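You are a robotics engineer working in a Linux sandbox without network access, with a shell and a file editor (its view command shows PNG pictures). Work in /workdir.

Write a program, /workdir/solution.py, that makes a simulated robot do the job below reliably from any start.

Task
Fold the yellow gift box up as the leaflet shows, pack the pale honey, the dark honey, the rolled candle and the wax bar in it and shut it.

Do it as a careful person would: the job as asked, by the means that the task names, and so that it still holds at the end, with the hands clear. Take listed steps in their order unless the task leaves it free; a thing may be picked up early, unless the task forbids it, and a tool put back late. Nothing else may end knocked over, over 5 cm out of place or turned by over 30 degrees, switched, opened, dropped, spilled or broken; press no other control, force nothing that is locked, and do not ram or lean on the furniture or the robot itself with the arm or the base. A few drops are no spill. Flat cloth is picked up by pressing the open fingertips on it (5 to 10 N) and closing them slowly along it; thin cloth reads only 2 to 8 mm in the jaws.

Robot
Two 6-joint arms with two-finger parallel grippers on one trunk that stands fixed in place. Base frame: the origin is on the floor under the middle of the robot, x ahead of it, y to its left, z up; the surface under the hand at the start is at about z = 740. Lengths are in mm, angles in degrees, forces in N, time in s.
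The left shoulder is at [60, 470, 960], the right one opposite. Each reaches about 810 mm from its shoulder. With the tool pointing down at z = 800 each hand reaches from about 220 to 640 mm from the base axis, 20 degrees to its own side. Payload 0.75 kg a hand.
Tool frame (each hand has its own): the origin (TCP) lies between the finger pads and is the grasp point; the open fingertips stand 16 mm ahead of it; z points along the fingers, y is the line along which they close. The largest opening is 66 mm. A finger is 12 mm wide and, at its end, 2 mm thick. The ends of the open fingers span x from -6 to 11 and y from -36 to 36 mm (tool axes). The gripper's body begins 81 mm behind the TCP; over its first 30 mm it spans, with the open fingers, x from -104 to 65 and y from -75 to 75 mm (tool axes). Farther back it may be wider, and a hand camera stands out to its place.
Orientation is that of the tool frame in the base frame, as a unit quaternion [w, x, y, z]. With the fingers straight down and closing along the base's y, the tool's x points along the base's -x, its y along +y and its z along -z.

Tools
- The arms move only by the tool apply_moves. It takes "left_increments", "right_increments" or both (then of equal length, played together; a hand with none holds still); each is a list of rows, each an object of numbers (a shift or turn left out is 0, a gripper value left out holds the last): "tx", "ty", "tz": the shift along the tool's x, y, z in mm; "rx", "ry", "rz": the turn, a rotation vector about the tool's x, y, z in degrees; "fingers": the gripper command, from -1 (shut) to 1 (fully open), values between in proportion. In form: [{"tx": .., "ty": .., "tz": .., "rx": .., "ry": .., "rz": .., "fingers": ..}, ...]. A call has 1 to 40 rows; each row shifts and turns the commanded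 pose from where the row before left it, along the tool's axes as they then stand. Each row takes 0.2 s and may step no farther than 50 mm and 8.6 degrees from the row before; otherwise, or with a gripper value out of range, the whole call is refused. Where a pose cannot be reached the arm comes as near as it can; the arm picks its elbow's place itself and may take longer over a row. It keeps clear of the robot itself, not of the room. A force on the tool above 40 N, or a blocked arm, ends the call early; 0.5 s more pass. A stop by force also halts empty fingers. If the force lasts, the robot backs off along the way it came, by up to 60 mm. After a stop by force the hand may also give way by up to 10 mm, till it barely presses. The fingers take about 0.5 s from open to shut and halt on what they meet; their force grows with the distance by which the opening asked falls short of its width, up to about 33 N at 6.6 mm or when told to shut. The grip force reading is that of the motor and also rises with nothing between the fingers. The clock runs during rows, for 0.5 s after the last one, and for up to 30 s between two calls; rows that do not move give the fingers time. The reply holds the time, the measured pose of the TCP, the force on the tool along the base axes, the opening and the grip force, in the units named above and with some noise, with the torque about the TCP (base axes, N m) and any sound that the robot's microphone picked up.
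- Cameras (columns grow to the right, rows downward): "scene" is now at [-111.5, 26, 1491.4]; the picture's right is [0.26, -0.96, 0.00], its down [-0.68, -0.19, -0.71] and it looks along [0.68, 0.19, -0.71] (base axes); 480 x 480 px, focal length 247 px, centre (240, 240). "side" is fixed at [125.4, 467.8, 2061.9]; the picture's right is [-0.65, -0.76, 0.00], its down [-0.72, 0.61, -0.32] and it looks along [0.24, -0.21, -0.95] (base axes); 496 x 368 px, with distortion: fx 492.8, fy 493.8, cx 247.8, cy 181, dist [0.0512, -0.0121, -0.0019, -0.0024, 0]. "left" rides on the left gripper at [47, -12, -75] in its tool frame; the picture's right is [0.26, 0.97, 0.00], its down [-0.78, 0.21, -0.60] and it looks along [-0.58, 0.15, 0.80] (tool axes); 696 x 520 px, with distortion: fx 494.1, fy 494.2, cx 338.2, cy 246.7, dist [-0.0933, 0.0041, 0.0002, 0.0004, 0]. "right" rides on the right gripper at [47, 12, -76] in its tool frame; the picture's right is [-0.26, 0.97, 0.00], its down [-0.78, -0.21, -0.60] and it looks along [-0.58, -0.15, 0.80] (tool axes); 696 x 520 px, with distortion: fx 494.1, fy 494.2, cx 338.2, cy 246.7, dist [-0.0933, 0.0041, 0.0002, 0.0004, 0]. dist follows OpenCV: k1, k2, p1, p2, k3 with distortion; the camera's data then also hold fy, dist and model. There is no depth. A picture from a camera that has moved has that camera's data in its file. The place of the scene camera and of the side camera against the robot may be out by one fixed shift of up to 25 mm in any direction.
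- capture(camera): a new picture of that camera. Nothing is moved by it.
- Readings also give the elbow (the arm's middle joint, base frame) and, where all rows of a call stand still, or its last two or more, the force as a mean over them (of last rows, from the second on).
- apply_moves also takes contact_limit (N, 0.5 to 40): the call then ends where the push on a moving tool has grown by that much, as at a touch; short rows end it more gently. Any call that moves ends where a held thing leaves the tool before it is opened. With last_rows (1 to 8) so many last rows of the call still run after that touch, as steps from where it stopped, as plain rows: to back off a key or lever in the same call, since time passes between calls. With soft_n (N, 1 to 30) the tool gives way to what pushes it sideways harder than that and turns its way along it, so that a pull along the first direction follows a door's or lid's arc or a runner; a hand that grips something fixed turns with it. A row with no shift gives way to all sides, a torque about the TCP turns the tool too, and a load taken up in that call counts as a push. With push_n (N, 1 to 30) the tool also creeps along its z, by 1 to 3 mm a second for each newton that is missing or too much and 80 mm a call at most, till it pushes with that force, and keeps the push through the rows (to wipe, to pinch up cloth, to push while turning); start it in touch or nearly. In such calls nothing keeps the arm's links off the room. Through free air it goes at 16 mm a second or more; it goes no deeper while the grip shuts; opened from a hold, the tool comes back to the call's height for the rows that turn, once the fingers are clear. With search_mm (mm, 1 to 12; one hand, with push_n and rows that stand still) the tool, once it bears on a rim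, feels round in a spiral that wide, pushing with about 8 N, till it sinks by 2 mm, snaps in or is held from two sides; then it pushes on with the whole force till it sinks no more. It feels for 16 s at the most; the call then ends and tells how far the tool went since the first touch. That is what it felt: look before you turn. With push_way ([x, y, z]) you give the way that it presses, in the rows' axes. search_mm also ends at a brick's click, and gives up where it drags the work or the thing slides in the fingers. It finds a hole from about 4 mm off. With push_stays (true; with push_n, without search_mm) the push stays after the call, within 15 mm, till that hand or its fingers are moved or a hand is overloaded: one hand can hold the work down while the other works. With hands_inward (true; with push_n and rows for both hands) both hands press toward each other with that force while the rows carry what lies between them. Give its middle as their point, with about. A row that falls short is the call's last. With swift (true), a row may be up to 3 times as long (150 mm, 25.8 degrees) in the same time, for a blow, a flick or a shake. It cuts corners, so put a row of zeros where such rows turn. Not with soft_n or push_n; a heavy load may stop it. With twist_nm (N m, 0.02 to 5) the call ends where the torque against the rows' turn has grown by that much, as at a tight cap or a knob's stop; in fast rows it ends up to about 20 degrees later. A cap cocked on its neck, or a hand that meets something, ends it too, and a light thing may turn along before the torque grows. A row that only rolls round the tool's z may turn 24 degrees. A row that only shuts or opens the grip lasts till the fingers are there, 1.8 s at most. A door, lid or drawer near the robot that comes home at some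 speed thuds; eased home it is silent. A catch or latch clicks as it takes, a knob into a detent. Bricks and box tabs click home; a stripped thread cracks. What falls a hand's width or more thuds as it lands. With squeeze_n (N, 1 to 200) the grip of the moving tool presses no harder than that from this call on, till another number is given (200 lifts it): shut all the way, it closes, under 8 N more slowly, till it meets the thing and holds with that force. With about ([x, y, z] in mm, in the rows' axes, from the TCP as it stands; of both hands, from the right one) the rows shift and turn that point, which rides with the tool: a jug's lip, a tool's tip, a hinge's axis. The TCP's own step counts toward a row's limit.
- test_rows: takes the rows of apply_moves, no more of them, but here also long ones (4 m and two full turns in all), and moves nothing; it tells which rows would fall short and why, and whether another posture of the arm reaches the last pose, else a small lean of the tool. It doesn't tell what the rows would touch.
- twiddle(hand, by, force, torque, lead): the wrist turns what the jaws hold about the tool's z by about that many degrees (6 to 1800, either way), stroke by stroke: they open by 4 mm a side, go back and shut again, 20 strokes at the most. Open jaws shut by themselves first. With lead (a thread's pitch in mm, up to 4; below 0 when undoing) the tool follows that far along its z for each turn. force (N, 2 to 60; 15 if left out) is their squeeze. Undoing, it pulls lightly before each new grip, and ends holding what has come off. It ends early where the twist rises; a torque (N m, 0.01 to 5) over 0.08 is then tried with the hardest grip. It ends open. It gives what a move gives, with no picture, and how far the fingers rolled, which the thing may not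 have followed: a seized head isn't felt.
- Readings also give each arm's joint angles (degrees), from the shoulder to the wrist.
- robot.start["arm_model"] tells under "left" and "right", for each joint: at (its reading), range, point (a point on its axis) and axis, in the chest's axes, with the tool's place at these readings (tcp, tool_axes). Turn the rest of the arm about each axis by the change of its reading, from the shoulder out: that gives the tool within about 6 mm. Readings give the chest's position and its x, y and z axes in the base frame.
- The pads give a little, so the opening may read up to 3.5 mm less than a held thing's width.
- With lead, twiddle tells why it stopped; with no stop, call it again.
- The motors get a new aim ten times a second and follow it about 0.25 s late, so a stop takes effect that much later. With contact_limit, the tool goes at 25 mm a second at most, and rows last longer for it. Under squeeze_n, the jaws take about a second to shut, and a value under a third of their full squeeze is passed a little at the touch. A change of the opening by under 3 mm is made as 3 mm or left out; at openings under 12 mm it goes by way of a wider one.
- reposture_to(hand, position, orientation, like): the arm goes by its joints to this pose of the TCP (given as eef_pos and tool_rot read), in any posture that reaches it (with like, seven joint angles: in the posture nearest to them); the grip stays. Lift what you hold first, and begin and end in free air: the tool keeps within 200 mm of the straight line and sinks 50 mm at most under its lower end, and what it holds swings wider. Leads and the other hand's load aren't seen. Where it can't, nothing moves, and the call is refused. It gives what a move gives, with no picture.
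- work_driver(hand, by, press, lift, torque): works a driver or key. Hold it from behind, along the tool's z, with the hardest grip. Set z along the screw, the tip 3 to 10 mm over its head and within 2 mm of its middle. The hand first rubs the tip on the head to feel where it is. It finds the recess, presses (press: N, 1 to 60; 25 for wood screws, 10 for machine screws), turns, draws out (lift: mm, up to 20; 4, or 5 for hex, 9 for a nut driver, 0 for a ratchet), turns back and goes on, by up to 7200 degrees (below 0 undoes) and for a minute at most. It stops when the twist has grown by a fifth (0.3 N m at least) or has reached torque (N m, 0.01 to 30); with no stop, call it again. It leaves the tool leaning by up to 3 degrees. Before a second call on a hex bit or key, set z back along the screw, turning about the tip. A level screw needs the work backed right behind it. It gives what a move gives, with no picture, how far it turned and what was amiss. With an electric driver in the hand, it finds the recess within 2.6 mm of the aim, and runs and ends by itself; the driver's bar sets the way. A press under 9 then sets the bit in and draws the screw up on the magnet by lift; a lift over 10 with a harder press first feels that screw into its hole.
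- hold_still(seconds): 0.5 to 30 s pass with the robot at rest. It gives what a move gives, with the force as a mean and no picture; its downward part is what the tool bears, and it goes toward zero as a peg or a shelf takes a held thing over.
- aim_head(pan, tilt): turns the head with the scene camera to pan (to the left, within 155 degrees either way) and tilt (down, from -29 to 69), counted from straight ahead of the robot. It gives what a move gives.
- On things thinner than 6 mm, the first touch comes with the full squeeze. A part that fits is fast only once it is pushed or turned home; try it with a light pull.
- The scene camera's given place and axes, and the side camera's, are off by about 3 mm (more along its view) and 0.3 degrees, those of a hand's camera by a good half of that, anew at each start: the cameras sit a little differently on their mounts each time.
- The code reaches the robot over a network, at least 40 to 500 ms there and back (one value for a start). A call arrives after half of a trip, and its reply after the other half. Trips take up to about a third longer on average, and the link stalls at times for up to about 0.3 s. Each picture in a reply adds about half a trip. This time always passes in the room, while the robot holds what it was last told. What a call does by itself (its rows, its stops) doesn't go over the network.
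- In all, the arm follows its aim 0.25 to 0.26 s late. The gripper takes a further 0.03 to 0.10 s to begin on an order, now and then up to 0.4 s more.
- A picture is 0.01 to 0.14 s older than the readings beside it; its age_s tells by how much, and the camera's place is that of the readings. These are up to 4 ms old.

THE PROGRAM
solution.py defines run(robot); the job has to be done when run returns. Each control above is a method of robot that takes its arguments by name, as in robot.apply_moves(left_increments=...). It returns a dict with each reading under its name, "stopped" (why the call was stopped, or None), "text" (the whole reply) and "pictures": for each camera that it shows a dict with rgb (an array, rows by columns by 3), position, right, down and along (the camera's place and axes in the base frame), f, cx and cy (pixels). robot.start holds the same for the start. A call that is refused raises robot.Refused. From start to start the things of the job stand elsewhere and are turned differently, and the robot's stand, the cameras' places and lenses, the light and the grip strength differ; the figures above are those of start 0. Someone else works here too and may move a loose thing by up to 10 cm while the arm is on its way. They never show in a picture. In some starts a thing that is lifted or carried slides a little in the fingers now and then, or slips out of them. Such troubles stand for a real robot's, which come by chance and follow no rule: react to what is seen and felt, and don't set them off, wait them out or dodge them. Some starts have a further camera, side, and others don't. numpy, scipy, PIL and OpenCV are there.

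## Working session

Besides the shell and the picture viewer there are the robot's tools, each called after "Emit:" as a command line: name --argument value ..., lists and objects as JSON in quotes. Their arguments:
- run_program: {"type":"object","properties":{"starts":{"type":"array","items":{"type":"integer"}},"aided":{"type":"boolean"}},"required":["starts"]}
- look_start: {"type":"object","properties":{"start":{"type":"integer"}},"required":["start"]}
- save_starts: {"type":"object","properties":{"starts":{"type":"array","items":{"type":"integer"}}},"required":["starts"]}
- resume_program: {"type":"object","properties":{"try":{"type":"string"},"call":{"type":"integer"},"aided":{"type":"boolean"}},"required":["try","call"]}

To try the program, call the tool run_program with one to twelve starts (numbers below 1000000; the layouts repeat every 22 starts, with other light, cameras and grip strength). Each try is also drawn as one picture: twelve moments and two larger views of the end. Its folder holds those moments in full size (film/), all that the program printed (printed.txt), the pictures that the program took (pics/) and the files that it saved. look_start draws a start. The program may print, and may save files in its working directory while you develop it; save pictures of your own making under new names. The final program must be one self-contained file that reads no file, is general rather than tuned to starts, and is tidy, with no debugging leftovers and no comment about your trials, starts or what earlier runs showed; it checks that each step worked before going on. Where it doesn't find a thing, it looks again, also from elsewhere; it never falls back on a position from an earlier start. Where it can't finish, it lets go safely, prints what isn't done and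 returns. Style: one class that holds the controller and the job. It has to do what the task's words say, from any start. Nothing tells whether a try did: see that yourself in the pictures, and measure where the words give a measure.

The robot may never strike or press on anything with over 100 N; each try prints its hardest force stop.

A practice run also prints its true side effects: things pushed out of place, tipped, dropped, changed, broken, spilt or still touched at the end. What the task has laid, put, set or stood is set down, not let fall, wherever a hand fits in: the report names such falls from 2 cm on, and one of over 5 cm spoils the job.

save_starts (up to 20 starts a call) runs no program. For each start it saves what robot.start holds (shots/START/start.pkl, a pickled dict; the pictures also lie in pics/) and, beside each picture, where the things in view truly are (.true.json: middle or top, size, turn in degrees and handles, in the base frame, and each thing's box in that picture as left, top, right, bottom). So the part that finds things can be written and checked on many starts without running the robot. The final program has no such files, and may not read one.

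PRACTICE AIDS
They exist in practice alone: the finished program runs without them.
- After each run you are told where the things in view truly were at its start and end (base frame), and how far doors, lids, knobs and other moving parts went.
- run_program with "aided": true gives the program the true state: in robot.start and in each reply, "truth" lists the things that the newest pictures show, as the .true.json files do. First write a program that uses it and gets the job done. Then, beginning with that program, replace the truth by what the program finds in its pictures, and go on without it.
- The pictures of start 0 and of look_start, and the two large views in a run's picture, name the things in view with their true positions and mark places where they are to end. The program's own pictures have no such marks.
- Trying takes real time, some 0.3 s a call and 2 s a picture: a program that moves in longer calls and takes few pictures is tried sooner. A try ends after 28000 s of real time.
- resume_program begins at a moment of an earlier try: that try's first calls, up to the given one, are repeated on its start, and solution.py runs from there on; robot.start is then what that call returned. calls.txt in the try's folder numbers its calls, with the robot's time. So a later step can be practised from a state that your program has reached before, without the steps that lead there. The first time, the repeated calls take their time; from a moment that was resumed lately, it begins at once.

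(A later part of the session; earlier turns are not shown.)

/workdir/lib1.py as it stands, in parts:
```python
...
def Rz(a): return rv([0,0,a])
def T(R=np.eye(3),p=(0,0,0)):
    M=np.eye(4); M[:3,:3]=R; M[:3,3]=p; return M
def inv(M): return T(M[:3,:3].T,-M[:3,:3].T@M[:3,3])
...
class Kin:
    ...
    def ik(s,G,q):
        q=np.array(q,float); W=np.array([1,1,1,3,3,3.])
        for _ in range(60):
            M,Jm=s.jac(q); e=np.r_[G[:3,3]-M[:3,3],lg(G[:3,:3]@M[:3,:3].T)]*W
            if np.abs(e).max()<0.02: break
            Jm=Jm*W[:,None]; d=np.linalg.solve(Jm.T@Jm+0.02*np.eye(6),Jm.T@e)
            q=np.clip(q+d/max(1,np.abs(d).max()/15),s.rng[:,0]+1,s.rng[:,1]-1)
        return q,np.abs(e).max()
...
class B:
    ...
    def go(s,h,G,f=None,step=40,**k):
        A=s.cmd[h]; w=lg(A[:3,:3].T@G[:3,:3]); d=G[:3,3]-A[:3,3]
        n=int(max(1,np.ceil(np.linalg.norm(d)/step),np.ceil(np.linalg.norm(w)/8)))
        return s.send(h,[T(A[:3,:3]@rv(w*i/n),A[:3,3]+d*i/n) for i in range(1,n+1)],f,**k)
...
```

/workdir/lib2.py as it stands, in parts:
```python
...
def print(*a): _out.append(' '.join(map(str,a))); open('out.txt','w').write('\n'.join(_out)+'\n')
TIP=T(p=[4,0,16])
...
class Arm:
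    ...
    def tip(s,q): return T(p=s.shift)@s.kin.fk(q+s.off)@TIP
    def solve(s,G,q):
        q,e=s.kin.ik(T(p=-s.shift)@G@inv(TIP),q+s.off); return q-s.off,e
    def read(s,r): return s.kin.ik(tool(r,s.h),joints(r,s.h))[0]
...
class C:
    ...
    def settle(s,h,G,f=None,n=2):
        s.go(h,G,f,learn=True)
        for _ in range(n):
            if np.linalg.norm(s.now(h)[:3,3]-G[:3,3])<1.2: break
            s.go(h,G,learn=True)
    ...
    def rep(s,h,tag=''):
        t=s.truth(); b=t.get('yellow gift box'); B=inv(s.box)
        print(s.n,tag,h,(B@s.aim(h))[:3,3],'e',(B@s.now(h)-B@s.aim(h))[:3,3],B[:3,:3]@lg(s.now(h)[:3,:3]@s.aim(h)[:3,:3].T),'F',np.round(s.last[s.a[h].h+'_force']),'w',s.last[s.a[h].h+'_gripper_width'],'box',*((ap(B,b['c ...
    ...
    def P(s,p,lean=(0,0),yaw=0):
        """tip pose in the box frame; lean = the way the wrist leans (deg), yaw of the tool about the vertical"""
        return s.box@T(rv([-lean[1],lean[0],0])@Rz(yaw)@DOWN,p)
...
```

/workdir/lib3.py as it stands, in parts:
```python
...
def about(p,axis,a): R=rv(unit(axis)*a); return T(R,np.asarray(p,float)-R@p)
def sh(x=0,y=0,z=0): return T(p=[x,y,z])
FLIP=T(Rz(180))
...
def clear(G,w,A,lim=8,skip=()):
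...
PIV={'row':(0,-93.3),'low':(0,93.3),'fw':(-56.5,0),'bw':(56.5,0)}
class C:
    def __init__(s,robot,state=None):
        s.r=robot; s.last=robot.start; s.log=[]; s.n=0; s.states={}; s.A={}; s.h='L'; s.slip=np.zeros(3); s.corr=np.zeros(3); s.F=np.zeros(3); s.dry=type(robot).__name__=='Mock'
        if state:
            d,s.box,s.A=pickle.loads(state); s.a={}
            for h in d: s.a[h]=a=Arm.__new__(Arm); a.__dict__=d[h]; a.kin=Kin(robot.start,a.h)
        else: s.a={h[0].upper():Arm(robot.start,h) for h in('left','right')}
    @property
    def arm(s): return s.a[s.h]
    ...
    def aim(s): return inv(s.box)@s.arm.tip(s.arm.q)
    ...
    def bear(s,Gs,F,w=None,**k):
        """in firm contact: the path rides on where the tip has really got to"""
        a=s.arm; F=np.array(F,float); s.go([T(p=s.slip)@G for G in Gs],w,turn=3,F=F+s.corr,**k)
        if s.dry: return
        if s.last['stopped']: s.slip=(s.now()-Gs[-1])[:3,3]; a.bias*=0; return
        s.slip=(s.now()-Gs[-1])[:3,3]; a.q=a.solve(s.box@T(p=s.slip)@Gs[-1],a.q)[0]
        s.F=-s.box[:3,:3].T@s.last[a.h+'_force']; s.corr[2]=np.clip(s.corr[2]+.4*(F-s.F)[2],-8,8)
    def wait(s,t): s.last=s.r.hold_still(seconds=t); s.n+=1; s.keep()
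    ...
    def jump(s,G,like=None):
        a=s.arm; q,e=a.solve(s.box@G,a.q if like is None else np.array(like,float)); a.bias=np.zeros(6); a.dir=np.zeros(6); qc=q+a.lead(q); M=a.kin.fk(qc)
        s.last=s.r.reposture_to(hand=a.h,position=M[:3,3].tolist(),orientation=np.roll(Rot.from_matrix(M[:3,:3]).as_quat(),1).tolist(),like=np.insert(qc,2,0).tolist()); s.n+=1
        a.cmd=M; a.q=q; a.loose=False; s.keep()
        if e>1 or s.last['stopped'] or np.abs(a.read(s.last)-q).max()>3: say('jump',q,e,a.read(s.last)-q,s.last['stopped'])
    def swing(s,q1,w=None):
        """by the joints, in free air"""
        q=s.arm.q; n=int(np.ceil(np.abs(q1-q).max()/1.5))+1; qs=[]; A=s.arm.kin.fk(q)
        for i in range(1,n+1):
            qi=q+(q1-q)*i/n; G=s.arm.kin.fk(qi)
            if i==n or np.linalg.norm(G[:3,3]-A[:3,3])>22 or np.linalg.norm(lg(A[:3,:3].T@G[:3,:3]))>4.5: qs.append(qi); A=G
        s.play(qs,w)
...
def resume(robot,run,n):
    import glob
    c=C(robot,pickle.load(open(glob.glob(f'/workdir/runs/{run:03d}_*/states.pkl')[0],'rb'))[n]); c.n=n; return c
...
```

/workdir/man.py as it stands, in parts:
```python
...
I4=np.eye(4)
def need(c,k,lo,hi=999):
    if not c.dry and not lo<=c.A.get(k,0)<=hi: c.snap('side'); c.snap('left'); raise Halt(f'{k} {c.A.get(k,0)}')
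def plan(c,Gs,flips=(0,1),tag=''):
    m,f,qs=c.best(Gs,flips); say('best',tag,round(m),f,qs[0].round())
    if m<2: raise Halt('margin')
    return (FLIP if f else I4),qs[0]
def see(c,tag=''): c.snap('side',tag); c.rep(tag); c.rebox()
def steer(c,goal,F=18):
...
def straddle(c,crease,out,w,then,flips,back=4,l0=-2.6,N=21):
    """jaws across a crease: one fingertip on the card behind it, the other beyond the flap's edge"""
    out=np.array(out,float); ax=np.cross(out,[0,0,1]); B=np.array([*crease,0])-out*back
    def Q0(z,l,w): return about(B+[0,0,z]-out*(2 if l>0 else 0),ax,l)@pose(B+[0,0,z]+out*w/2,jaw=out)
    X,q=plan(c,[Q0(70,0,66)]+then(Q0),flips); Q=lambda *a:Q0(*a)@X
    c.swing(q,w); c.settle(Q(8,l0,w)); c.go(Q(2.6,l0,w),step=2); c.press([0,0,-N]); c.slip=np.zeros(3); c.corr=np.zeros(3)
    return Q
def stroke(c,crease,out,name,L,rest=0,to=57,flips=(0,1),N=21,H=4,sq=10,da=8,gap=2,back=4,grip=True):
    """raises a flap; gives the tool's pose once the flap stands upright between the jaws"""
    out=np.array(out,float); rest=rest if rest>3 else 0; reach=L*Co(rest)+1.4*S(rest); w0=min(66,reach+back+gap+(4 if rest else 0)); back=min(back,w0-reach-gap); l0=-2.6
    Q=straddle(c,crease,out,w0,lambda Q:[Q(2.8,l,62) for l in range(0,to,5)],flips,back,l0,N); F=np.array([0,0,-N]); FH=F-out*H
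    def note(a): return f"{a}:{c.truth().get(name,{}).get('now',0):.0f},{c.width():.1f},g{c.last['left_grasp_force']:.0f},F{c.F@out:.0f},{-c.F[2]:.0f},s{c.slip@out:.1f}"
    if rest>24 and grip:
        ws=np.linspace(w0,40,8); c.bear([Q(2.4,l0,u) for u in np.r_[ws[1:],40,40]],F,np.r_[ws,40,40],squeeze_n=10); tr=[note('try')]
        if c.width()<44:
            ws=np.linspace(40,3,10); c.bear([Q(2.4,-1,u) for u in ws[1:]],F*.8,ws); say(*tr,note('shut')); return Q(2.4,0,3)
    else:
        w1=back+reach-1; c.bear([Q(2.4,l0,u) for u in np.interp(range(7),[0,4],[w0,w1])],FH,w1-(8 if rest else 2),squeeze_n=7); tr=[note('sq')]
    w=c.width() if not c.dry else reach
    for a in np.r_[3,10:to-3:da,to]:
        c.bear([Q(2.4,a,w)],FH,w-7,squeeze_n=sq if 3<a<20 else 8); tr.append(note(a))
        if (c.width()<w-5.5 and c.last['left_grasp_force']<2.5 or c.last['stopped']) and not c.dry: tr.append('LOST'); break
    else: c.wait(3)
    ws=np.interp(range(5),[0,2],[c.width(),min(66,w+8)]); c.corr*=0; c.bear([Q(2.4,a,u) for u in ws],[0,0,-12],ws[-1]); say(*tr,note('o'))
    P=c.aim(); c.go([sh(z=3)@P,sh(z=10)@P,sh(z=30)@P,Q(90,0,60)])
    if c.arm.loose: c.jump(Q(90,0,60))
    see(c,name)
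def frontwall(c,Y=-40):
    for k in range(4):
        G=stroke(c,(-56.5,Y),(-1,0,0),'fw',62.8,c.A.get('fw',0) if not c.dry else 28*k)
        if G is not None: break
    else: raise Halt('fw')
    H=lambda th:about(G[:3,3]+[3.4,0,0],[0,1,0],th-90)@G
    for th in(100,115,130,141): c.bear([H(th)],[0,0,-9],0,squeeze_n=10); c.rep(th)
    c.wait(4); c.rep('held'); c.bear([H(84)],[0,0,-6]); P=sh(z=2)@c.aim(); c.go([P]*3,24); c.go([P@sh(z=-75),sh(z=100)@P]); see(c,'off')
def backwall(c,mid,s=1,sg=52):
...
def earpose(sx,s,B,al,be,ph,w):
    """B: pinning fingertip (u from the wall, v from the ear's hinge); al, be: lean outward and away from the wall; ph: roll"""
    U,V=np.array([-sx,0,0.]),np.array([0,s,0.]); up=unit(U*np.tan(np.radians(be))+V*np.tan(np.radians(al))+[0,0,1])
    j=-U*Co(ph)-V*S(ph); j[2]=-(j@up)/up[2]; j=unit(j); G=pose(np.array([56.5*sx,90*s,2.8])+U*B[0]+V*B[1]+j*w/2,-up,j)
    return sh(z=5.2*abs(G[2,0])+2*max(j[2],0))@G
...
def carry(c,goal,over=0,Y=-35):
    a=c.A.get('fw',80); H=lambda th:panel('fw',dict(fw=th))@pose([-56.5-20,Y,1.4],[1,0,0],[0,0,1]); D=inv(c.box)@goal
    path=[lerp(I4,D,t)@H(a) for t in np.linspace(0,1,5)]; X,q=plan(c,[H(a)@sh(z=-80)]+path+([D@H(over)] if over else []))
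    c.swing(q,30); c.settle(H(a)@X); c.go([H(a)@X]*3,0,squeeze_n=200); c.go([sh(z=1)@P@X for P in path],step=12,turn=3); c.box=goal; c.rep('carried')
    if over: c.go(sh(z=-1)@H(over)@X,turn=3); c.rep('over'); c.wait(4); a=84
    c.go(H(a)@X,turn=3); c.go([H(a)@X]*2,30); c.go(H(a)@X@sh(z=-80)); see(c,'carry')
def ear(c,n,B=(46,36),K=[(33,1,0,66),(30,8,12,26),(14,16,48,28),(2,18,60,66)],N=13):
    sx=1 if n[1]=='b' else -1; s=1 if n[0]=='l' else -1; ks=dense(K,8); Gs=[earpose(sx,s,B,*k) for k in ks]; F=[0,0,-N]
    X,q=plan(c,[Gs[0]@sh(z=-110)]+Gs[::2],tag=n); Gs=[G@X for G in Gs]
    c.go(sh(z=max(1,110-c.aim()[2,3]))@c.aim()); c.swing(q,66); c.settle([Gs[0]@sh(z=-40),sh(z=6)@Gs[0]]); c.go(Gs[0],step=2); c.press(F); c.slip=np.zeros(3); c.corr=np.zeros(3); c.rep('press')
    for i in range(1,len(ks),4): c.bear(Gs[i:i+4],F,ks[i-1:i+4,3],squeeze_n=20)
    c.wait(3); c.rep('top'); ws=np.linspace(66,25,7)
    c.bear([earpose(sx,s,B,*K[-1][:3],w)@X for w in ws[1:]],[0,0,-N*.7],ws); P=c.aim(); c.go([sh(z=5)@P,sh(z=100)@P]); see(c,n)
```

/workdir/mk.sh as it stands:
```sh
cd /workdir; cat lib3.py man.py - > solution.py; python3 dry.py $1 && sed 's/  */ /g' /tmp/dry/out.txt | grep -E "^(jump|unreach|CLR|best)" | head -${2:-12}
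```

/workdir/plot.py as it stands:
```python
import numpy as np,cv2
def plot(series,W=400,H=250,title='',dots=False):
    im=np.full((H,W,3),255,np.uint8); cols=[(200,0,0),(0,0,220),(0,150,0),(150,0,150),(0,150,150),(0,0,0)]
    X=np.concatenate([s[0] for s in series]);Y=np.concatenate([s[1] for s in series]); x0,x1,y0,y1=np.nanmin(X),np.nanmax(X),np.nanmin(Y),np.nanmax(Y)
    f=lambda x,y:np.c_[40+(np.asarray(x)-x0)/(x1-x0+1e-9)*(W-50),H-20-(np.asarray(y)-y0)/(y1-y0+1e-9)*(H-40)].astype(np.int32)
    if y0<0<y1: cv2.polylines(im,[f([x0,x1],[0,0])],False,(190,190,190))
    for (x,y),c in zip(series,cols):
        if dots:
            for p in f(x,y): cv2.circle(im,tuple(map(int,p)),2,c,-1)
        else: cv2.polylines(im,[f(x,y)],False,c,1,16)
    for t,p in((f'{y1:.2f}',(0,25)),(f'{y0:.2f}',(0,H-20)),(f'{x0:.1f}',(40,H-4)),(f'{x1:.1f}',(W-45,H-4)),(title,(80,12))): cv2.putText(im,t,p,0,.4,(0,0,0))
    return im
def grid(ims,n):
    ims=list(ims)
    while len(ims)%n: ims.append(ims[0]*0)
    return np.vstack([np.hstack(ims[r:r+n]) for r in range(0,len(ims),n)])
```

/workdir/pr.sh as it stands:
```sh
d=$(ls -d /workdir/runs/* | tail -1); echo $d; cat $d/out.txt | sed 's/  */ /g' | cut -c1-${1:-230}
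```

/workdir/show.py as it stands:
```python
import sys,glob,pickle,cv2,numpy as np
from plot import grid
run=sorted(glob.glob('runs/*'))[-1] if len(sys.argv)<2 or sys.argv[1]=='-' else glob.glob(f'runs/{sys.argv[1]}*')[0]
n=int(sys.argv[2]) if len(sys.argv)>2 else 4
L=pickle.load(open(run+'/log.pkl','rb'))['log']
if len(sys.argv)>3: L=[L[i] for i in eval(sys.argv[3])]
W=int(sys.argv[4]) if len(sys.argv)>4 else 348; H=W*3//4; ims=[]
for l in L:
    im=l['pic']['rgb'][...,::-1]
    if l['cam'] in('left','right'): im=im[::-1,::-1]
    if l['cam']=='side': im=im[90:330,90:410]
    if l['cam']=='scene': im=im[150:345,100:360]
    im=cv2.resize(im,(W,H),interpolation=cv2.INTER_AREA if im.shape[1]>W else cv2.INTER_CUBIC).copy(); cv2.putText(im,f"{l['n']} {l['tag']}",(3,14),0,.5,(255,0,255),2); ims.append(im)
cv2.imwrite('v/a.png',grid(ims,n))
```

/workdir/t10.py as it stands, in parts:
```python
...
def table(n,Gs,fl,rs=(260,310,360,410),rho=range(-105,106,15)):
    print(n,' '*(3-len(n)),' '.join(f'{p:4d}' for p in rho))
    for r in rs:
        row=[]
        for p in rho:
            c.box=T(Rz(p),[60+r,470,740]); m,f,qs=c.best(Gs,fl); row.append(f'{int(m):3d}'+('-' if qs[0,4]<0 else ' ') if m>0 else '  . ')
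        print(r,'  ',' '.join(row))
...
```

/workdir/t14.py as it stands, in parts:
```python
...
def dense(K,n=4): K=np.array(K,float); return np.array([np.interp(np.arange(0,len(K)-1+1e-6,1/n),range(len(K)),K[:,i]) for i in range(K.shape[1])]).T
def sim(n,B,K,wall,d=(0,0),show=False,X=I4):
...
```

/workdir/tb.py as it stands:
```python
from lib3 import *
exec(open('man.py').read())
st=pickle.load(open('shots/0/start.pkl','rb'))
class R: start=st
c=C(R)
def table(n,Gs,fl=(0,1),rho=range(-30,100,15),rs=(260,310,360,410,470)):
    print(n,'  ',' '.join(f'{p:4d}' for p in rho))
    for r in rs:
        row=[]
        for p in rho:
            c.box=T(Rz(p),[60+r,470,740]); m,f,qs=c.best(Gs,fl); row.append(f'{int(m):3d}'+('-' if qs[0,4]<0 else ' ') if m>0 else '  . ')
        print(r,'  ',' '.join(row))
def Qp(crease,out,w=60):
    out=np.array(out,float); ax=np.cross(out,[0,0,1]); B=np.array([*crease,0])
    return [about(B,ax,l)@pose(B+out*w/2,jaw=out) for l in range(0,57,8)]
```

```bash
cd /workdir && ./pr.sh 300 | grep -v best; python3 show.py - 5 "range(-5,0)"
```

```text
/workdir/runs/047_start0
7 press [ 88. 116. 3.] e [-0.4 0.1 -0.4] F [ 4. -0. 20.] w 56.9 g 0 box [ 0. -0. 2.] 0 0 
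15 steered [ 88. 116. 63.] e [2. 0.7 0.9] F [ 0. -0. -6.] w 57.1 g 0 box [ -3. -12. 2.] -5 0 
sq:0,61.4,g5,F-8,18,s2.9 3:5,60.8,g9,F-9,18,s3.1 10:12,60.8,g9,F-8,17,s3.0 18:20,60.8,g9,F-10,21,s2.8 26:28,60.3,g7,F-9,20,s2.8 34:36,60.3,g7,F-9,20,s2.6 42:44,60.3,g7,F-11,22,s2.6 50:52,60.3,g7,F-9,20,s2.4 57:59,60.1,g7,F-11,21,s2.2 o:31,64.8,g0,F7,7,s1.5
34 fw [-85. -40. 90.] e [ 0.6 0.7 -0.1] F [ 4. -6. -2.] w 66.1 g 0 box [1. 3. 2.] 0 0 fw=30
42 STOP stopped in row 9 (left hand): the held thing left the tool; the commanded pose is now the measured one
try:46,41.8,g1,F-8,24,s2.5 shut:83,3.4,g4,F-8,24,s2.8
43 100 [-55. -39. 4.] e [ 0. 0. -0.] F [-5. 4. 3.] w 3.1 g 10 box [ 2. -0. 2.] 0 0 fw=93
44 115 [-52. -41. 7.] e [ 0. 0. -0.] F [-6. 4. 8.] w 3.1 g 10 box [ 4. -2. 3.] 0 2 fw=106 bw=2
45 130 [-49. -42. 11.] e [0. 0. 0.] F [-8. 4. 12.] w 7.0 g 12 box [ 9. -5. 5.] 0 3 fw=115
46 141 [-45. -43. 15.] e [-0. 0. 0.] F [-7. 5. 11.] w 6.5 g 10 box [12. -6. 6.] 0 5 fw=125 bw=5
47 held [-45. -43. 15.] e [ 0.1 0. -0.5] F [-6. 4. 8.] w 6.1 g 9 box [12. -6. 6.] 0 5 
51 off [-47. -44. 114.] e [ 1.5 -2.5 5.4] F [ 0. -1. -4.] w 24.5 g 0 box [13. -7. 2.] 0 0 fw=73 bw=0
sq:1,57.1,g6,F-6,20,s0.9 3:7,56.9,g5,F-7,19,s0.2 10:15,56.3,g9,F-7,21,s0.0 18:24,55.8,g9,F-7,21,s-0.3 26:32,55.3,g7,F-9,20,s-0.5 34:41,53.6,g7,F-8,21,s-0.2 42:48,51.8,g6,F-9,20,s0.9 50:56,51.1,g4,F-9,22,s1.3 54:60,50.9,g3,F-7,22,s1.3 o:32,63.9,g0,F6,6,s2.1
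69 text: ['heard: thud']
71 lbe [ 85. 116. 90.] e [ 1.3 -0.4 1.3] F [-3. 1. -1.] w 65.0 g 0 box [-1. 3. 2.] 0 0 lbe=31 fw=71
74 grip [ 98. 111. 25.] e [ 0.7 -1.3 1.7] F [ 8. -0. -1.] w 2.0 g 33 box [ 1. -5. 2.] 0 0 lbe=47
77 held [ 29. 119. 34.] e [1.3 0.2 2.5] F [ 3. -0. 7.] w 2.0 g 33 box [-2. -5. 2.] -1 1 lbe=-24 bw=145
79 open [ 59. 122. 43.] e [-0.2 -0.4 -0.6] F [-3. -2. 1.] w 23.8 g 0 box [-12. 3. 1.] -10 0 lbe=4 bw=83
81 off [ 62. 169. 80.] e [0.1 1.2 0.2] F [-0. -1. -6.] w 23.8 g 0 box [-13. 4. 1.] -10 0 
87 carried [-63. -35. 21.] e [-1. 1. 0.4] F [ 3. -4. -0.] w 1.8 g 33 box [-2. -2. 2.] 0 0 bw=81 rbe=-7
91 carry [-89. -35. 96.] e [ 1. -0.9 1.8] F [ 1. 1. -8.] w 29.9 g 0 box [ 0. -2. 1.] 0 0 
97 press [-43. 126. 6.] e [ 0.8 1.7 -0.7] F [ 6. 4. 17.] w 66.1 g 1 box [-0. 0. 1.] 0 0 
104 top [-25. 102. 10.] e [ 0. 0. -0.] F [ 6. 2. 10.] w 65.3 g 0 box [1. 2. 1.] 0 0 lfe=143
107 lfe [-18. 114. 106.] e [1.8 1.2 0.6] F [ 0. 0. -5.] w 25.2 g 0 box [1. 0. 2.] 0 0 lfe=82 fw=69 bw=78
113 press [ 43. 126. 6.] e [ 1.2 0.3 -0.8] F [ 8. 5. 19.] w 65.5 g 0 box [ 0. -0. 1.] 0 0 
120 top [ 30. 117. 10.] e [-0. -0.1 -0. ] F [ 5. 6. 11.] w 66.1 g 0 box [-97. -4. 1.] -38 0 lbe=16 bw=75 fw=82
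123 lbe [ 18. 133. 106.] e [ 0.8 2.3 -0.5] F [-1. 1. -6.] w 24.7 g 0 box [-85. -8. 1.] -33 0 fw=76
125 STOP stopped in row 17 (left hand): the force on the tool passed its limit at 51 N (the readings are from after the
130 press [ -43. -126. 6.] e [51.6 25.5 55.5] F [-1. 1. 4.] w 66.1 g 0 box [-16. 14. 13.] -36 12 rbe=-18 bw=64 rfe=46
137 top [ -54. -103. 98.] e [-0. -0.1 -0.1] F [ 6. -2. -2.] w 66.1 g 0 box [-14. 17. 8.] -34 7 rfe=44 fw=74
140 rfe [-34. -78. 214.] e [-88. 10.3 -10.2] F [ 2. -1. -4.] w 25.0 g 0 box [-14. 17. 7.] -34 6 
HALT margin
```

View /workdir/v/a.png

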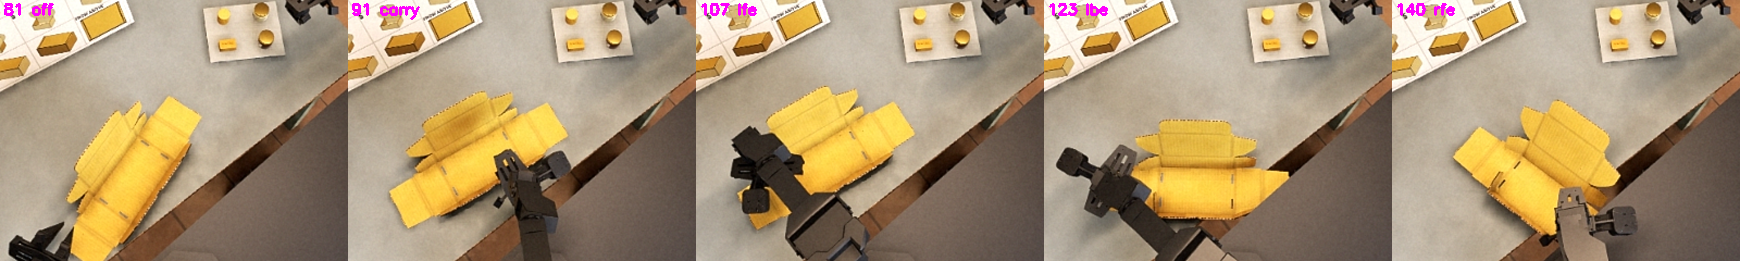

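```bash
cd /workdir && sed -n '106,109p' runs/047*/calls.txt; sed -i 's/ks\[i-1:i+4,3\],squeeze_n=20)$/ks[i-1:i+4,3],squeeze_n=20); c.v and (c.rep(i),c.snap("left"))/' man.py; sed -i 's/^class C:/class C:\n    v=0/' lib3.py; ./mk.sh <<'E'
def job(robot):
    c=resume(robot,47,107); c.v=1
    if c.dry: c.jump(c.aim())
    ear(c,'lbe')
E
```

```text
106 239.1 s apply_moves
107 240.9 s apply_moves
108 241.3 s capture
109 242.6 s apply_moves
dry ok 23
best lbe 12 1 [-25. 32. 92. 28. 76. 45.]
```

Emit:
resume_program --try "047_start0" --call 108 --aided true

```text
start 0: the program ran to its end; ended at 276 s after 22 calls; force stops 0; side effects: gift right front ear is still touched; picture: runs/048_start0/film.png
truly, at the start (base frame, mm): yellow gift box middle [401.0, 294.0, 741.0], turned -104.0 degrees; pale honey middle [479.0, -148.0, 767.0], turned 146.0 degrees; yellow gift box inside top [405.0, 293.0, 743.0], turned -104.0 degrees; dark honey middle [413.0, -103.0, 767.0], turned 146.0 degrees; rolled candle middle [536.0, -65.0, 765.0], turned 146.0 degrees; wax bar middle [469.0, -20.0, 758.0], turned -124.0 degrees; yellow gift box right outer wall middle [370.0, 173.0, 741.0], turned to -0.0 degrees (shut 90.0, open 0.0); yellow gift box right front ear middle [288.0, 204.0, 741.0], turned to -0.0 degrees (shut 90.0, open 0.0); honey gift fittings board middle [474.0, -84.0, 744.0], turned 146.0 degrees; yellow gift box right wall top middle [361.0, 139.0, 741.0], turned to 0.0 degrees (shut 90.0, open 0.0); yellow gift box front wall middle [316.0, 316.0, 741.0], turned to 0.0 degrees (shut 90.0, open 0.0); yellow gift box right back ear middle [456.0, 161.0, 741.0], turned to 0.0 degrees (shut 90.0, open 0.0); yellow gift box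 right inner wall middle [353.0, 106.0, 741.0], turned to 0.0 degrees (shut 90.0, open 0.0); yellow gift box back wall middle [486.0, 272.0, 741.0], turned to -0.0 degrees (shut 90.0, open 0.0); yellow gift box left front ear middle [345.0, 427.0, 741.0], turned to -0.0 degrees (shut 90.0, open 0.0); yellow gift box left outer wall middle [432.0, 415.0, 741.0], turned to -0.0 degrees (shut 90.0, open 0.0)
truly, at the end (base frame, mm): yellow gift box middle [310.0, 387.0, 741.0], turned -134.0 degrees; pale honey middle [479.0, -148.0, 767.0], turned 146.0 degrees; yellow gift box inside top [313.0, 384.0, 743.0], turned -134.0 degrees; dark honey middle [413.0, -103.0, 767.0], turned 146.0 degrees; rolled candle middle [536.0, -65.0, 765.0], turned 146.0 degrees; wax bar middle [469.0, -20.0, 758.0], turned -124.0 degrees; yellow gift box left back ear middle [438.0, 423.0, 770.0], turned to 10.4 degrees (shut 90.0, open 0.0); yellow gift box left wall top middle [422.0, 501.0, 742.0], turned to -0.1 degrees (shut 90.0, open 0.0); yellow gift box left lid wing middle [464.0, 385.0, 846.0], turned to -0.7 degrees (shut 90.0, open 0.0); yellow gift box left front ear middle [347.0, 481.0, 777.0], turned to 81.9 degrees (shut 90.0, open 0.0); yellow gift box left inner wall middle [446.0, 526.0, 742.0], turned to 0.1 degrees (shut 90.0, open 0.0); yellow gift box left outer wall middle [397.0, 476.0, 742.0], turned to 0.0 degrees (shut 90.0, open 0.0); yellow gift box lid middle [390.0, 309.0, 846.0], turned to 0.2 degrees (shut 90.0, open 0.0); yellow gift box back wall middle [362.0, 337.0, 770.0], turned to 62.4 degrees (shut 90.0, open 0.0); yellow gift box front wall middle [264.0, 431.0, 772.0], turned to 75.7 degrees (shut 90.0, open 0.0); yellow gift box tuck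 flap middle [417.0, 283.0, 920.0], turned to 0.7 degrees (shut 90.0, open 0.0)
truly, parts that move: yellow gift box right outer wall turns from 90 (shut) to 0 (open) degrees: -0 at the start, -0 to 0.9 on the way, 0.2 at the end; yellow gift box right front ear turns from 90 (shut) to 0 (open) degrees: -0 at the start, -0.5 to -0 on the way, -0.5 at the end; yellow gift box right wall top turns from 90 (shut) to 0 (open) degrees: 0 at the start, -0.1 to 0.2 on the way, -0.1 at the end; yellow gift box front wall turns from 90 (shut) to 0 (open) degrees: 0 at the start, 0 to 125.9 on the way, 75.7 at the end; yellow gift box right back ear turns from 90 (shut) to 0 (open) degrees: 0 at the start, -6.9 to 0.7 on the way, -6.9 at the end; yellow gift box right inner wall turns from 90 (shut) to 0 (open) degrees: 0 at the start, -0.1 to 0.2 on the way, -0.1 at the end; yellow gift box back wall turns from 90 (shut) to 0 (open) degrees: -0 at the start, -0 to 144.6 on the way, 62.4 at the end; yellow gift box left front ear turns from 90 (shut) to 0 (open) degrees: -0 at the start, -0.2 to 143.8 on the way, 81.9 at the end
```

```bash
cd /workdir && ./pr.sh 300 | grep -v best; python3 show.py - 4
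```

```text
/workdir/runs/048_start0
113 press [ 43. 126. 6.] e [-1.1 -0. -0.7] F [ 6. 4. 21.] w 65.9 g 0 box [ 0. -0. 1.] 0 0 
114 1 [ 34. 123. 9.] e [-0. 0. -0.] F [7. 1. 8.] w 46.1 g 0 box [2. 0. 1.] 0 0 lbe=19
116 5 [ 25. 123. 9.] e [ 0. -0. 0.] F [ 9. 2. 10.] w 25.7 g 0 box [3. 0. 1.] 0 0 lbe=47 bw=81
118 9 [ 24. 124. 10.] e [-0. 0. -0.] F [ 6. 7. 13.] w 25.7 g 0 box [-25. -2. 3.] -12 1 low=-3 lwt=3 lbe=41 bw=86
120 13 [ 24. 126. 9.] e [-0. 0. 0.] F [ 9. 7. 10.] w 27.7 g 0 box [-80. 11. 2.] -34 1 lbe=18 llw=3 bw=88 fw=74 lid=2
122 17 [ 27. 121. 10.] e [-0. 0. 0.] F [ 4. 5. 10.] w 46.4 g 0 box [-90. 7. 2.] -37 0 lwt=0 low=0 llw=-1 bw=79 fw=81
124 21 [ 32. 116. 11.] e [-0. -0. -0.] F [ 7. 6. 10.] w 65.0 g 0 box [-93. 9. 2.] -39 0 lbe=10 bw=57 lid=0
126 top [ 32. 116. 11.] e [-0.1 -0.1 -0. ] F [ 6. 6. 11.] w 65.0 g 0 box [-94. 8. 2.] -39 0 
129 lbe [ 20. 131. 107.] e [ 0.2 3.7 -0.2] F [ 0. -1. -6.] w 25.0 g 0 box [-83. 6. 1.] -35 0 bw=62 fw=76
```

View /workdir/v/a.png

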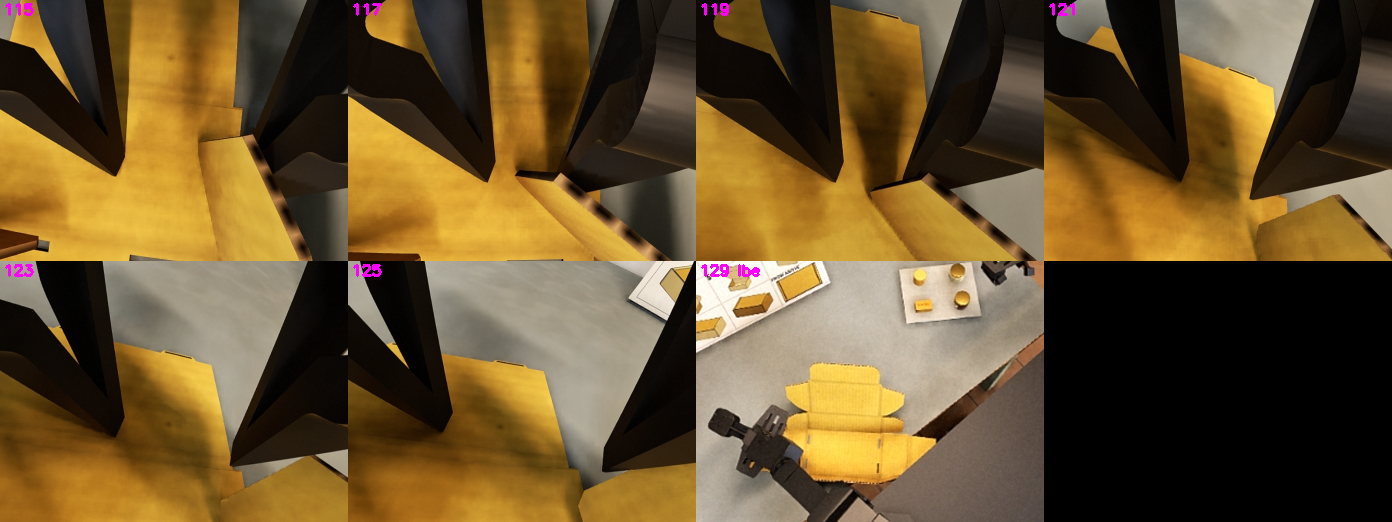

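```bash
cd /workdir && cat > t15.py <<'E'
from t14 import *
def body(B,K,X,wall=86):
    o=[]
    for k in dense(K,3):
        d=clear(earpose(1,1,B,*k)@X,k[3],dict(fw=80,bw=wall,lid=0,lfe=85),lim=30,skip=('lbe','base','low','lfe','bw','lwt','liw')); d={a:b for a,b in d.items() if 'table' not in a and 'lbe' not in a}
        o.append(min(d.values()) if d else 30)
    return o
for B,K in(((46,36),[(33,1,0,66),(30,8,12,26),(14,16,48,28),(2,18,60,66)]),
  ((46,36),[(35,1,0,66),(33,18,15,28),(24,26,52,28),(3,20,62,66)]),
  ((46,35),[(35,1,0,66),(32,22,20,30),(18,26,52,32),(2,19,62,66)]),
  ((46,35),[(36,2,0,66),(30,26,20,32),(16,28,50,36),(2,19,62,66)])):
    print(K); print(body(B,K,I4),body(B,K,FLIP))
    for w in(75,88): r=sim('lbe',B,K,w); print(r[:,0].round(),r[:,3].round(),r[:,4].min().round())
    for n in('lbe','rbe'):
        sx=1 if n[1]=='b' else -1; s=1 if n[0]=='l' else -1
        table(n,[earpose(sx,s,B,*k) for k in dense(K,2)],rs=(300,360),rho=range(-15,40,10))
E
python3 t15.py
```

```text
[(33, 1, 0, 66), (30, 8, 12, 26), (14, 16, 48, 28), (2, 18, 60, 66)]
[-1, 8, 4, 1, -1, -1, 8, 9, 6, 3] [-1, -1, 7, 3, -1, -1, 2, 3, -1, -1]
[ -7.  21.  43.  54.  67.  80.  87. 103. 119. 150.] [36. 28. 28. 35. 34. 33. 32. 22. 17. 22.] 8.0
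[-18.   2.  30.  48.  60.  76.  89. 106. 125. 172.] [37. 28. 27. 34. 32. 32. 30. 18.  7. 13.] 4.0
lbe     -15   -5    5   15   25   35
300     19   15   10    5    2    2 
360     18-  19   15   11    8    5 
rbe     -15   -5    5   15   25   35
300      6   10   15   19   22   19 
360     11   15   19   18-  13-   8-
[(35, 1, 0, 66), (33, 18, 15, 28), (24, 26, 52, 28), (3, 20, 62, 66)]
[-1, 13, 3, 10, 13, 17, 28, 21, 14, 6] [-1, 6, 10, 10, 13, 12, 15, 9, 4, -1]
[ -7.  24.  47.  57.  67.  74.  79.  95. 115. 146.] [36. 27. 28. 36. 36. 36. 36. 27. 21. 24.] 9.0
[-18.   6.  35.  53.  62.  73.  80.  98. 119. 162.] [37. 28. 26. 34. 33. 34. 34. 23. 14. 17.] 4.0
lbe     -15   -5    5   15   25   35
300     19   14    9    4    0-   . 
360     16-  18   13    8    4    4 
rbe     -15   -5    5   15   25   35
300      4    9   14   19   21   18 
360      8   13   18   16-  12-   7-
[(35, 1, 0, 66), (32, 22, 20, 30), (18, 26, 52, 32), (2, 19, 62, 66)]
[-1, 8, 0, 16, 13, 20, 22, 19, 11, 5] [-1, 8, 2, 16, 13, 15, 8, 5, -1, -1]
[ -7.  29.  54.  63.  73.  81.  87. 102. 121. 149.] [35. 24. 26. 35. 34. 33. 32. 24. 21. 25.] 8.0
[-19.   9.  42.  58.  69.  80.  89. 106. 125. 166.] [36. 25. 23. 32. 31. 30. 29. 20. 13. 17.] 3.0
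lbe     -15   -5    5   15   25   35
300     18   13    9    4    .    . 
360     17-  18   13    9    6    3 
rbe     -15   -5    5   15   25   35
300      4    9   13   18   21   18 
360      9   13   18   17-  12-   7-
[(36, 2, 0, 66), (30, 26, 20, 32), (16, 28, 50, 36), (2, 19, 62, 66)]
[-1, 6, 2, 21, 17, 23, 19, 17, 12, 5] [-1, 6, 2, 21, 16, 10, 5, 3, -1, -1]
[ -6.  30.  55.  66.  76.  84.  91. 106. 124. 149.] [35. 24. 25. 34. 33. 31. 29. 22. 20. 25.] 8.0
[-18.  10.  44.  60.  71.  83.  93. 109. 129. 166.] [36. 25. 23. 31. 29. 27. 26. 17. 13. 17.] 3.0
lbe     -15   -5    5   15   25   35
300     18   13    9    4    .    . 
360     16-  18   13    9    5    . 
rbe     -15   -5    5   15   25   35
300      4    9   13   18   21   17 
360      9   13   18   16-  12-   7-
```

```bash
cd /workdir && cat > t15.py <<'E'
from t14 import *
def cl(B,k,X,wall):
    d=clear(earpose(1,1,B,*k)@X,k[3],dict(fw=80,bw=wall,lid=0,lfe=85),lim=14,skip=('lbe','base','low','lfe','bw','lwt','liw')); return {a:b for a,b in d.items() if 'table' not in a and 'lbe' not in a}
B=(46,36)
for k in((35,1,0,66),(40,1,0,66),(45,1,0,66),(2,19,62,66),(2,24,58,66),(-3,24,62,66),(0,19,68,66)):
    print(k,[cl(B,k,X,w) for X in(I4,FLIP) for w in(78,86)],[sim('lbe',B,[k,k],w)[0,:3].round() for w in(78,86)])
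E
python3 t15.py
```

```text
(35, 1, 0, 66) [{'mount/llw': 10}, {'mount/lid': 10, 'mount/llw': -1}, {'cam/llw': 0}, {'cam/llw': -1}] [array([-10.,  52.,  45.]), array([-17.,  52.,  41.])]
(40, 1, 0, 66) [{'mount/llw': 11}, {'mount/llw': 0}, {'cam/llw': 1}, {'cam/llw': 0}] [array([-10.,  52.,  46.]), array([-17.,  52.,  46.])]
(45, 1, 0, 66) [{'mount/llw': 13}, {'mount/llw': 0}, {'cam/llw': 4}, {'cam/llw': 4}] [array([-10.,  51.,  47.]), array([-17.,  52.,  45.])]
(2, 19, 62, 66) [{}, {'cam/llw': 5, 'fp/lid': 7, 'fp/llw': 12}, {'mount/llw': -1, 'cam/fw': 9, 'cam/lfe': 4}, {'rail/lid': 11, 'mount/llw': -1, 'cam/fw': 9, 'cam/lfe': 4, 'fm/lid': 7, 'fm/llw': 12}] [array([149.,  25.,  15.]), array([161.,  23.,  59.])]
(2, 24, 58, 66) [{'mount/fw': 12, 'mount/lfe': 14}, {'mount/fw': 12, 'mount/lfe': 14, 'cam/llw': 13, 'fp/lid': 8, 'fp/llw': 11}, {'mount/llw': 4, 'cam/fw': 6, 'cam/lfe': 3}, {'mount/llw': -1, 'cam/fw': 6, 'cam/lfe': 3, 'fm/lid': 8, 'fm/llw': 11}] [array([149.,  20.,  21.]), array([157.,  19.,  22.])]
(-3, 24, 62, 66) [{'mount/fw': 6, 'mount/lfe': 11}, {'mount/fw': 6, 'mount/lfe': 11, 'cam/llw': 13, 'fp/lid': 11}, {'mount/llw': 1, 'cam/fw': 2, 'cam/lfe': 2}, {'mount/llw': -1, 'cam/fw': 2, 'cam/lfe': 2, 'fm/lid': 11}] [array([150.,  25.,  14.]), array([156.,  28.,  58.])]
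(0, 19, 68, 66) [{}, {'cam/llw': 6, 'fp/lid': 13}, {'mount/llw': -1, 'cam/fw': 5, 'cam/lfe': 2}, {'mount/lid': 14, 'mount/llw': -1, 'cam/fw': 5, 'cam/lfe': 2, 'fm/lid': 13}] [array([145.,  31.,  10.]), array([155.,  33.,  55.])]
```

```bash
cd /workdir && cat > t15.py <<'E'
from t14 import *
B,K=(46,36),[(36,2,0,66),(33,16,15,28),(22,24,50,28),(2,20,62,66)]
for n,X in(('lbe',I4),('rbe',FLIP)):
    sx=1; s=1 if n[0]=='l' else -1; Gs=[earpose(sx,s,B,*k)@X for k in dense(K,2)]
    for p in(-30,-15,0,15,30,45):
        c.box=T(Rz(p),[60+340,470,740]); o=[]
        for b in(1,-1):
            q=np.zeros(6); qs=[]
            for G in Gs: q,e=c.arm.kin.ik(c.box@G@inv(TIP),q,(b,)); qs.append(q)
            qs=np.array(qs).round().astype(int); o.append(' '.join(f'{qs[:,j].min()}..{qs[:,j].max()}' for j in(3,4,5)))
        print(n,p,'q2',qs[:,1].max(),' | '.join(o))
E
python3 t15.py
```

```text
lbe -30 q2 55 23..39 28..87 -230..-149 | -157..-141 -87..-28 -50..31
lbe -15 q2 49 28..47 20..77 -224..-146 | -152..-133 -77..-20 -44..34
lbe 0 q2 42 33..59 13..68 -225..-144 | -147..-121 -68..-13 -45..36
lbe 15 q2 36 31..78 6..58 -232..-143 | -149..-102 -58..-6 -52..37
lbe 30 q2 30 -61..114 4..48 -251..-74 | -241..-66 -48..-4 -71..106
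lbe 45 q2 25 67..282 10..40 -398..-153 | -113..102 -40..-10 -218..27
rbe -30 q2 30 -114..61 4..48 75..251 | 66..241 -48..-4 -105..71
rbe -15 q2 36 -78..-31 6..58 143..232 | 102..149 -58..-6 -37..52
rbe 0 q2 42 -59..-33 13..68 144..225 | 121..147 -68..-13 -36..45
rbe 15 q2 49 -47..-28 20..77 146..224 | 133..152 -77..-20 -34..44
rbe 30 q2 55 -39..-23 28..87 149..230 | 141..157 -87..-28 -31..50
rbe 45 q2 61 -33..-18 35..96 154..239 | 147..162 -96..-35 -26..59
```

```bash
cd /workdir && python3 - <<'E'
s=open('man.py').read()
s=s.replace("w0=min(66,reach+back+gap+(4 if rest else 0)); back=min(back,w0-reach-gap)","back=7.5 if rest>24 and grip else back; w0=min(66,reach+back+gap+(4 if rest else 0)); back=min(back,w0-reach-gap)")
s=s.replace("ws=np.linspace(40,3,10)","ws=np.linspace(40,10,8)").replace("return Q(2.4,0,3)","return Q")
s=s.replace("""    H=lambda th:about(G[:3,3]+[3.4,0,0],[0,1,0],th-90)@G
    for th in(100,115,130,141): c.bear([H(th)],[0,0,-9],0,squeeze_n=10); c.rep(th)
    c.wait(4); c.rep('held'); c.bear([H(84)],[0,0,-6]); P=sh(z=2)@c.aim(); c.go([P]*3,24); c.go([P@sh(z=-75),sh(z=100)@P]); see(c,'off')""",
"""    for l,w in((15,10),(30,10),(42,7),(51,7)): c.bear([G(2.4,l,w)],[0,0,-14],w); c.rep(l)
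    c.wait(4); c.rep('held'); c.bear([G(2.4,20,16),G(2.4,0,30)],[0,0,-10],[10,30]); P=c.aim(); c.go([sh(z=4)@P,sh(z=100)@P]); see(c,'off')""")
s=s.replace("def see(","""def travel(c,q,w=None,top=255):
    \"\"\"over the box to the posture q\"\"\"
    a=c.arm; up=lambda G:sh(z=max(1,top-G[2,3]))@G; G=inv(c.box)@a.tip(q)
    c.go(up(c.aim())); c.swing(a.solve(c.box@up(G),q)[0],w); c.go(G)
def see(""")
s=s.replace("X,q=plan(c,[Gs[0]@sh(z=-110)]+Gs[::2],tag=n)","X,q=plan(c,[Gs[0]@sh(z=-80)]+Gs[::2],(int(s<0),),tag=n)").replace("c.go(sh(z=max(1,110-c.aim()[2,3]))@c.aim()); c.swing(q,66);","travel(c,q,66);")
s=s.replace("c.swing(q,30); c.settle(H(a)@X)","travel(c,q,30); c.settle(H(a)@X)")
s=s.replace("K=[(33,1,0,66),(30,8,12,26),(14,16,48,28),(2,18,60,66)]","K=[(36,2,0,66),(33,16,15,28),(22,22,50,28),(2,18,60,66)]")
s=s.replace("c.go([sh(z=5)@P,sh(z=100)@P]); see(c,n)","c.go([sh(z=5)@P,sh(z=100)@P]); see(c,n); need(c,n,65)")
open('man.py','w').write(s)
E
./mk.sh <<'E'
def job(robot):
    c=resume(robot,47,34)
    if c.dry: c.jump(c.aim())
    frontwall(c); need(c,'fw',70)
    backwall(c,T(Rz(25),[370,390,740]))
    carry(c,T(Rz(-12),[415,395,740]))
    for n in('lfe','rfe','rbe','lbe'): ear(c,n)
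E
sed -n '34,36p' runs/047*/calls.txt
```

```text
dry ok 66
best 26 0 [ 31. 6. 132. 0. 40. 147.]
best 25 0 [ 30. 7. 132. 0. 40. 146.]
best 27 0 [-11. 15. 119. 0. 44. 15.]
best 19 0 [-31. 45. 75. 29. 105. 157.]
best -15 0 [ 93. 64. 121. -62. 86. 95.]
34 69.3 s apply_moves
35 69.7 s capture
36 71.1 s apply_moves
```

```bash
cd /workdir && ./mk.sh <<'E' | tail -6
def job(robot):
    c=resume(robot,47,34)
    if c.dry: c.jump(c.aim())
    frontwall(c); need(c,'fw',70)
    backwall(c,T(Rz(25),[370,390,740]))
    if c.dry: c.A['fw']=80
    carry(c,T(Rz(-12),[415,395,740]))
    for n in('lfe','rfe','rbe','lbe'): ear(c,n)
E
```

```text
best 19 0 [-31. 45. 75. 29. 105. 157.]
best 18 0 [ 36. -0. 134. -13. 40. -18.]
best lfe 27 0 [-31. 33. 97. 25. 77. 38.]
best rfe 28 1 [ 55. 33. 97. -25. 77. -35.]
best rbe 15 1 [ 49. 40. 82. 150. -82. -40.]
best lbe 15 0 [ -25. 40. 82. -151. -83. 43.]
```

Emit:
resume_program --try "047_start0" --call 35 --aided true

```text
start 0: the program ran to its end; ended at 352 s after 126 calls; force stops 0; side effects: none; picture: runs/049_start0/film.png
truly, at the start (base frame, mm): yellow gift box middle [401.0, 294.0, 741.0], turned -104.0 degrees; pale honey middle [479.0, -148.0, 767.0], turned 146.0 degrees; yellow gift box inside top [405.0, 293.0, 743.0], turned -104.0 degrees; dark honey middle [413.0, -103.0, 767.0], turned 146.0 degrees; rolled candle middle [536.0, -65.0, 765.0], turned 146.0 degrees; wax bar middle [469.0, -20.0, 758.0], turned -124.0 degrees; yellow gift box right outer wall middle [370.0, 173.0, 741.0], turned to -0.0 degrees (shut 90.0, open 0.0); yellow gift box right front ear middle [288.0, 204.0, 741.0], turned to -0.0 degrees (shut 90.0, open 0.0); honey gift fittings board middle [474.0, -84.0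, 744.0], turned 146.0 degrees; yellow gift box right wall top middle [361.0, 139.0, 741.0], turned to 0.0 degrees (shut 90.0, open 0.0); yellow gift box front wall middle [316.0, 316.0, 741.0], turned to 0.0 degrees (shut 90.0, open 0.0); yellow gift box right back ear middle [456.0, 161.0, 741.0], turned to 0.0 degrees (shut 90.0, open 0.0); yellow gift box right inner wall middle [353.0, 106.0, 741.0], turned to 0.0 degrees (shut 90.0, open 0.0); yellow gift box back wall middle [486.0, 272.0, 741.0], turned to -0.0 degrees (shut 90.0, open 0.0); yellow gift box left front ear middle [345.0, 427.0, 741.0], turned to -0.0 degrees (shut 90.0, open 0.0); yellow gift box left outer wall middle [432.0, 415.0, 741.0], turned to -0.0 degrees (shut 90.0, open 0.0)
truly, at the end (base frame, mm): yellow gift box middle [450.0, 439.0, 742.0], turned -98.0 degrees; pale honey middle [479.0, -148.0, 767.0], turned 146.0 degrees; yellow gift box inside top [454.0, 438.0, 743.0], turned -98.0 degrees; dark honey middle [413.0, -103.0, 767.0], turned 146.0 degrees; rolled candle middle [536.0, -65.0, 765.0], turned 146.0 degrees; wax bar middle [469.0, -20.0, 758.0], turned -124.0 degrees; yellow gift box right lid wing middle [495.0, 329.0, 860.0], turned to 25.3 degrees (shut 90.0, open 0.0); yellow gift box right back ear middle [494.0, 317.0, 772.0], turned to 1.8 degrees (shut 90.0, open 0.0); yellow gift box right inner wall middle [424.0, 246.0, 742.0], turned to 0.1 degrees (shut 90.0, open 0.0); yellow gift box right wall top middle [429.0, 280.0, 742.0], turned to 0.1 degrees (shut 90.0, open 0.0); yellow gift box right outer wall middle [433.0, 315.0, 742.0], turned to -0.0 degrees (shut 90.0, open 0.0); yellow gift box right front ear middle [395.0, 353.0, 778.0], turned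 to 84.4 degrees (shut 90.0, open 0.0); yellow gift box lid middle [519.0, 430.0, 859.0], turned to 1.4 degrees (shut 90.0, open 0.0); yellow gift box tuck flap middle [527.0, 429.0, 941.0], turned to 0.0 degrees (shut 90.0, open 0.0); yellow gift box back wall middle [510.0, 431.0, 773.0], turned to 83.0 degrees (shut 90.0, open 0.0); yellow gift box front wall middle [384.0, 448.0, 771.0], turned to 70.9 degrees (shut 90.0, open 0.0)
truly, parts that move: yellow gift box right outer wall turns from 90 (shut) to 0 (open) degrees: -0 at the start, -1.5 to 0.3 on the way, -0 at the end; yellow gift box right front ear turns from 90 (shut) to 0 (open) degrees: -0 at the start, -0.1 to 147.7 on the way, 84.4 at the end; yellow gift box right wall top turns from 90 (shut) to 0 (open) degrees: 0 at the start, -0.1 to 1.5 on the way, 0.1 at the end; yellow gift box front wall turns from 90 (shut) to 0 (open) degrees: 0 at the start, 0 to 131.1 on the way, 70.9 at the end; yellow gift box right back ear turns from 90 (shut) to 0 (open) degrees: 0 at the start, -6.3 to 13.4 on the way, 1.8 at the end; yellow gift box right inner wall turns from 90 (shut) to 0 (open) degrees: 0 at the start, 0 to 0.2 on the way, 0.1 at the end; yellow gift box back wall turns from 90 (shut) to 0 (open) degrees: -0 at the start, -0 to 144.4 on the way, 83 at the end; yellow gift box left front ear turns from 90 (shut) to 0 (open) degrees: -0 at the start, -0.1 to 142.8 on the way, 81.7 at the end
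```

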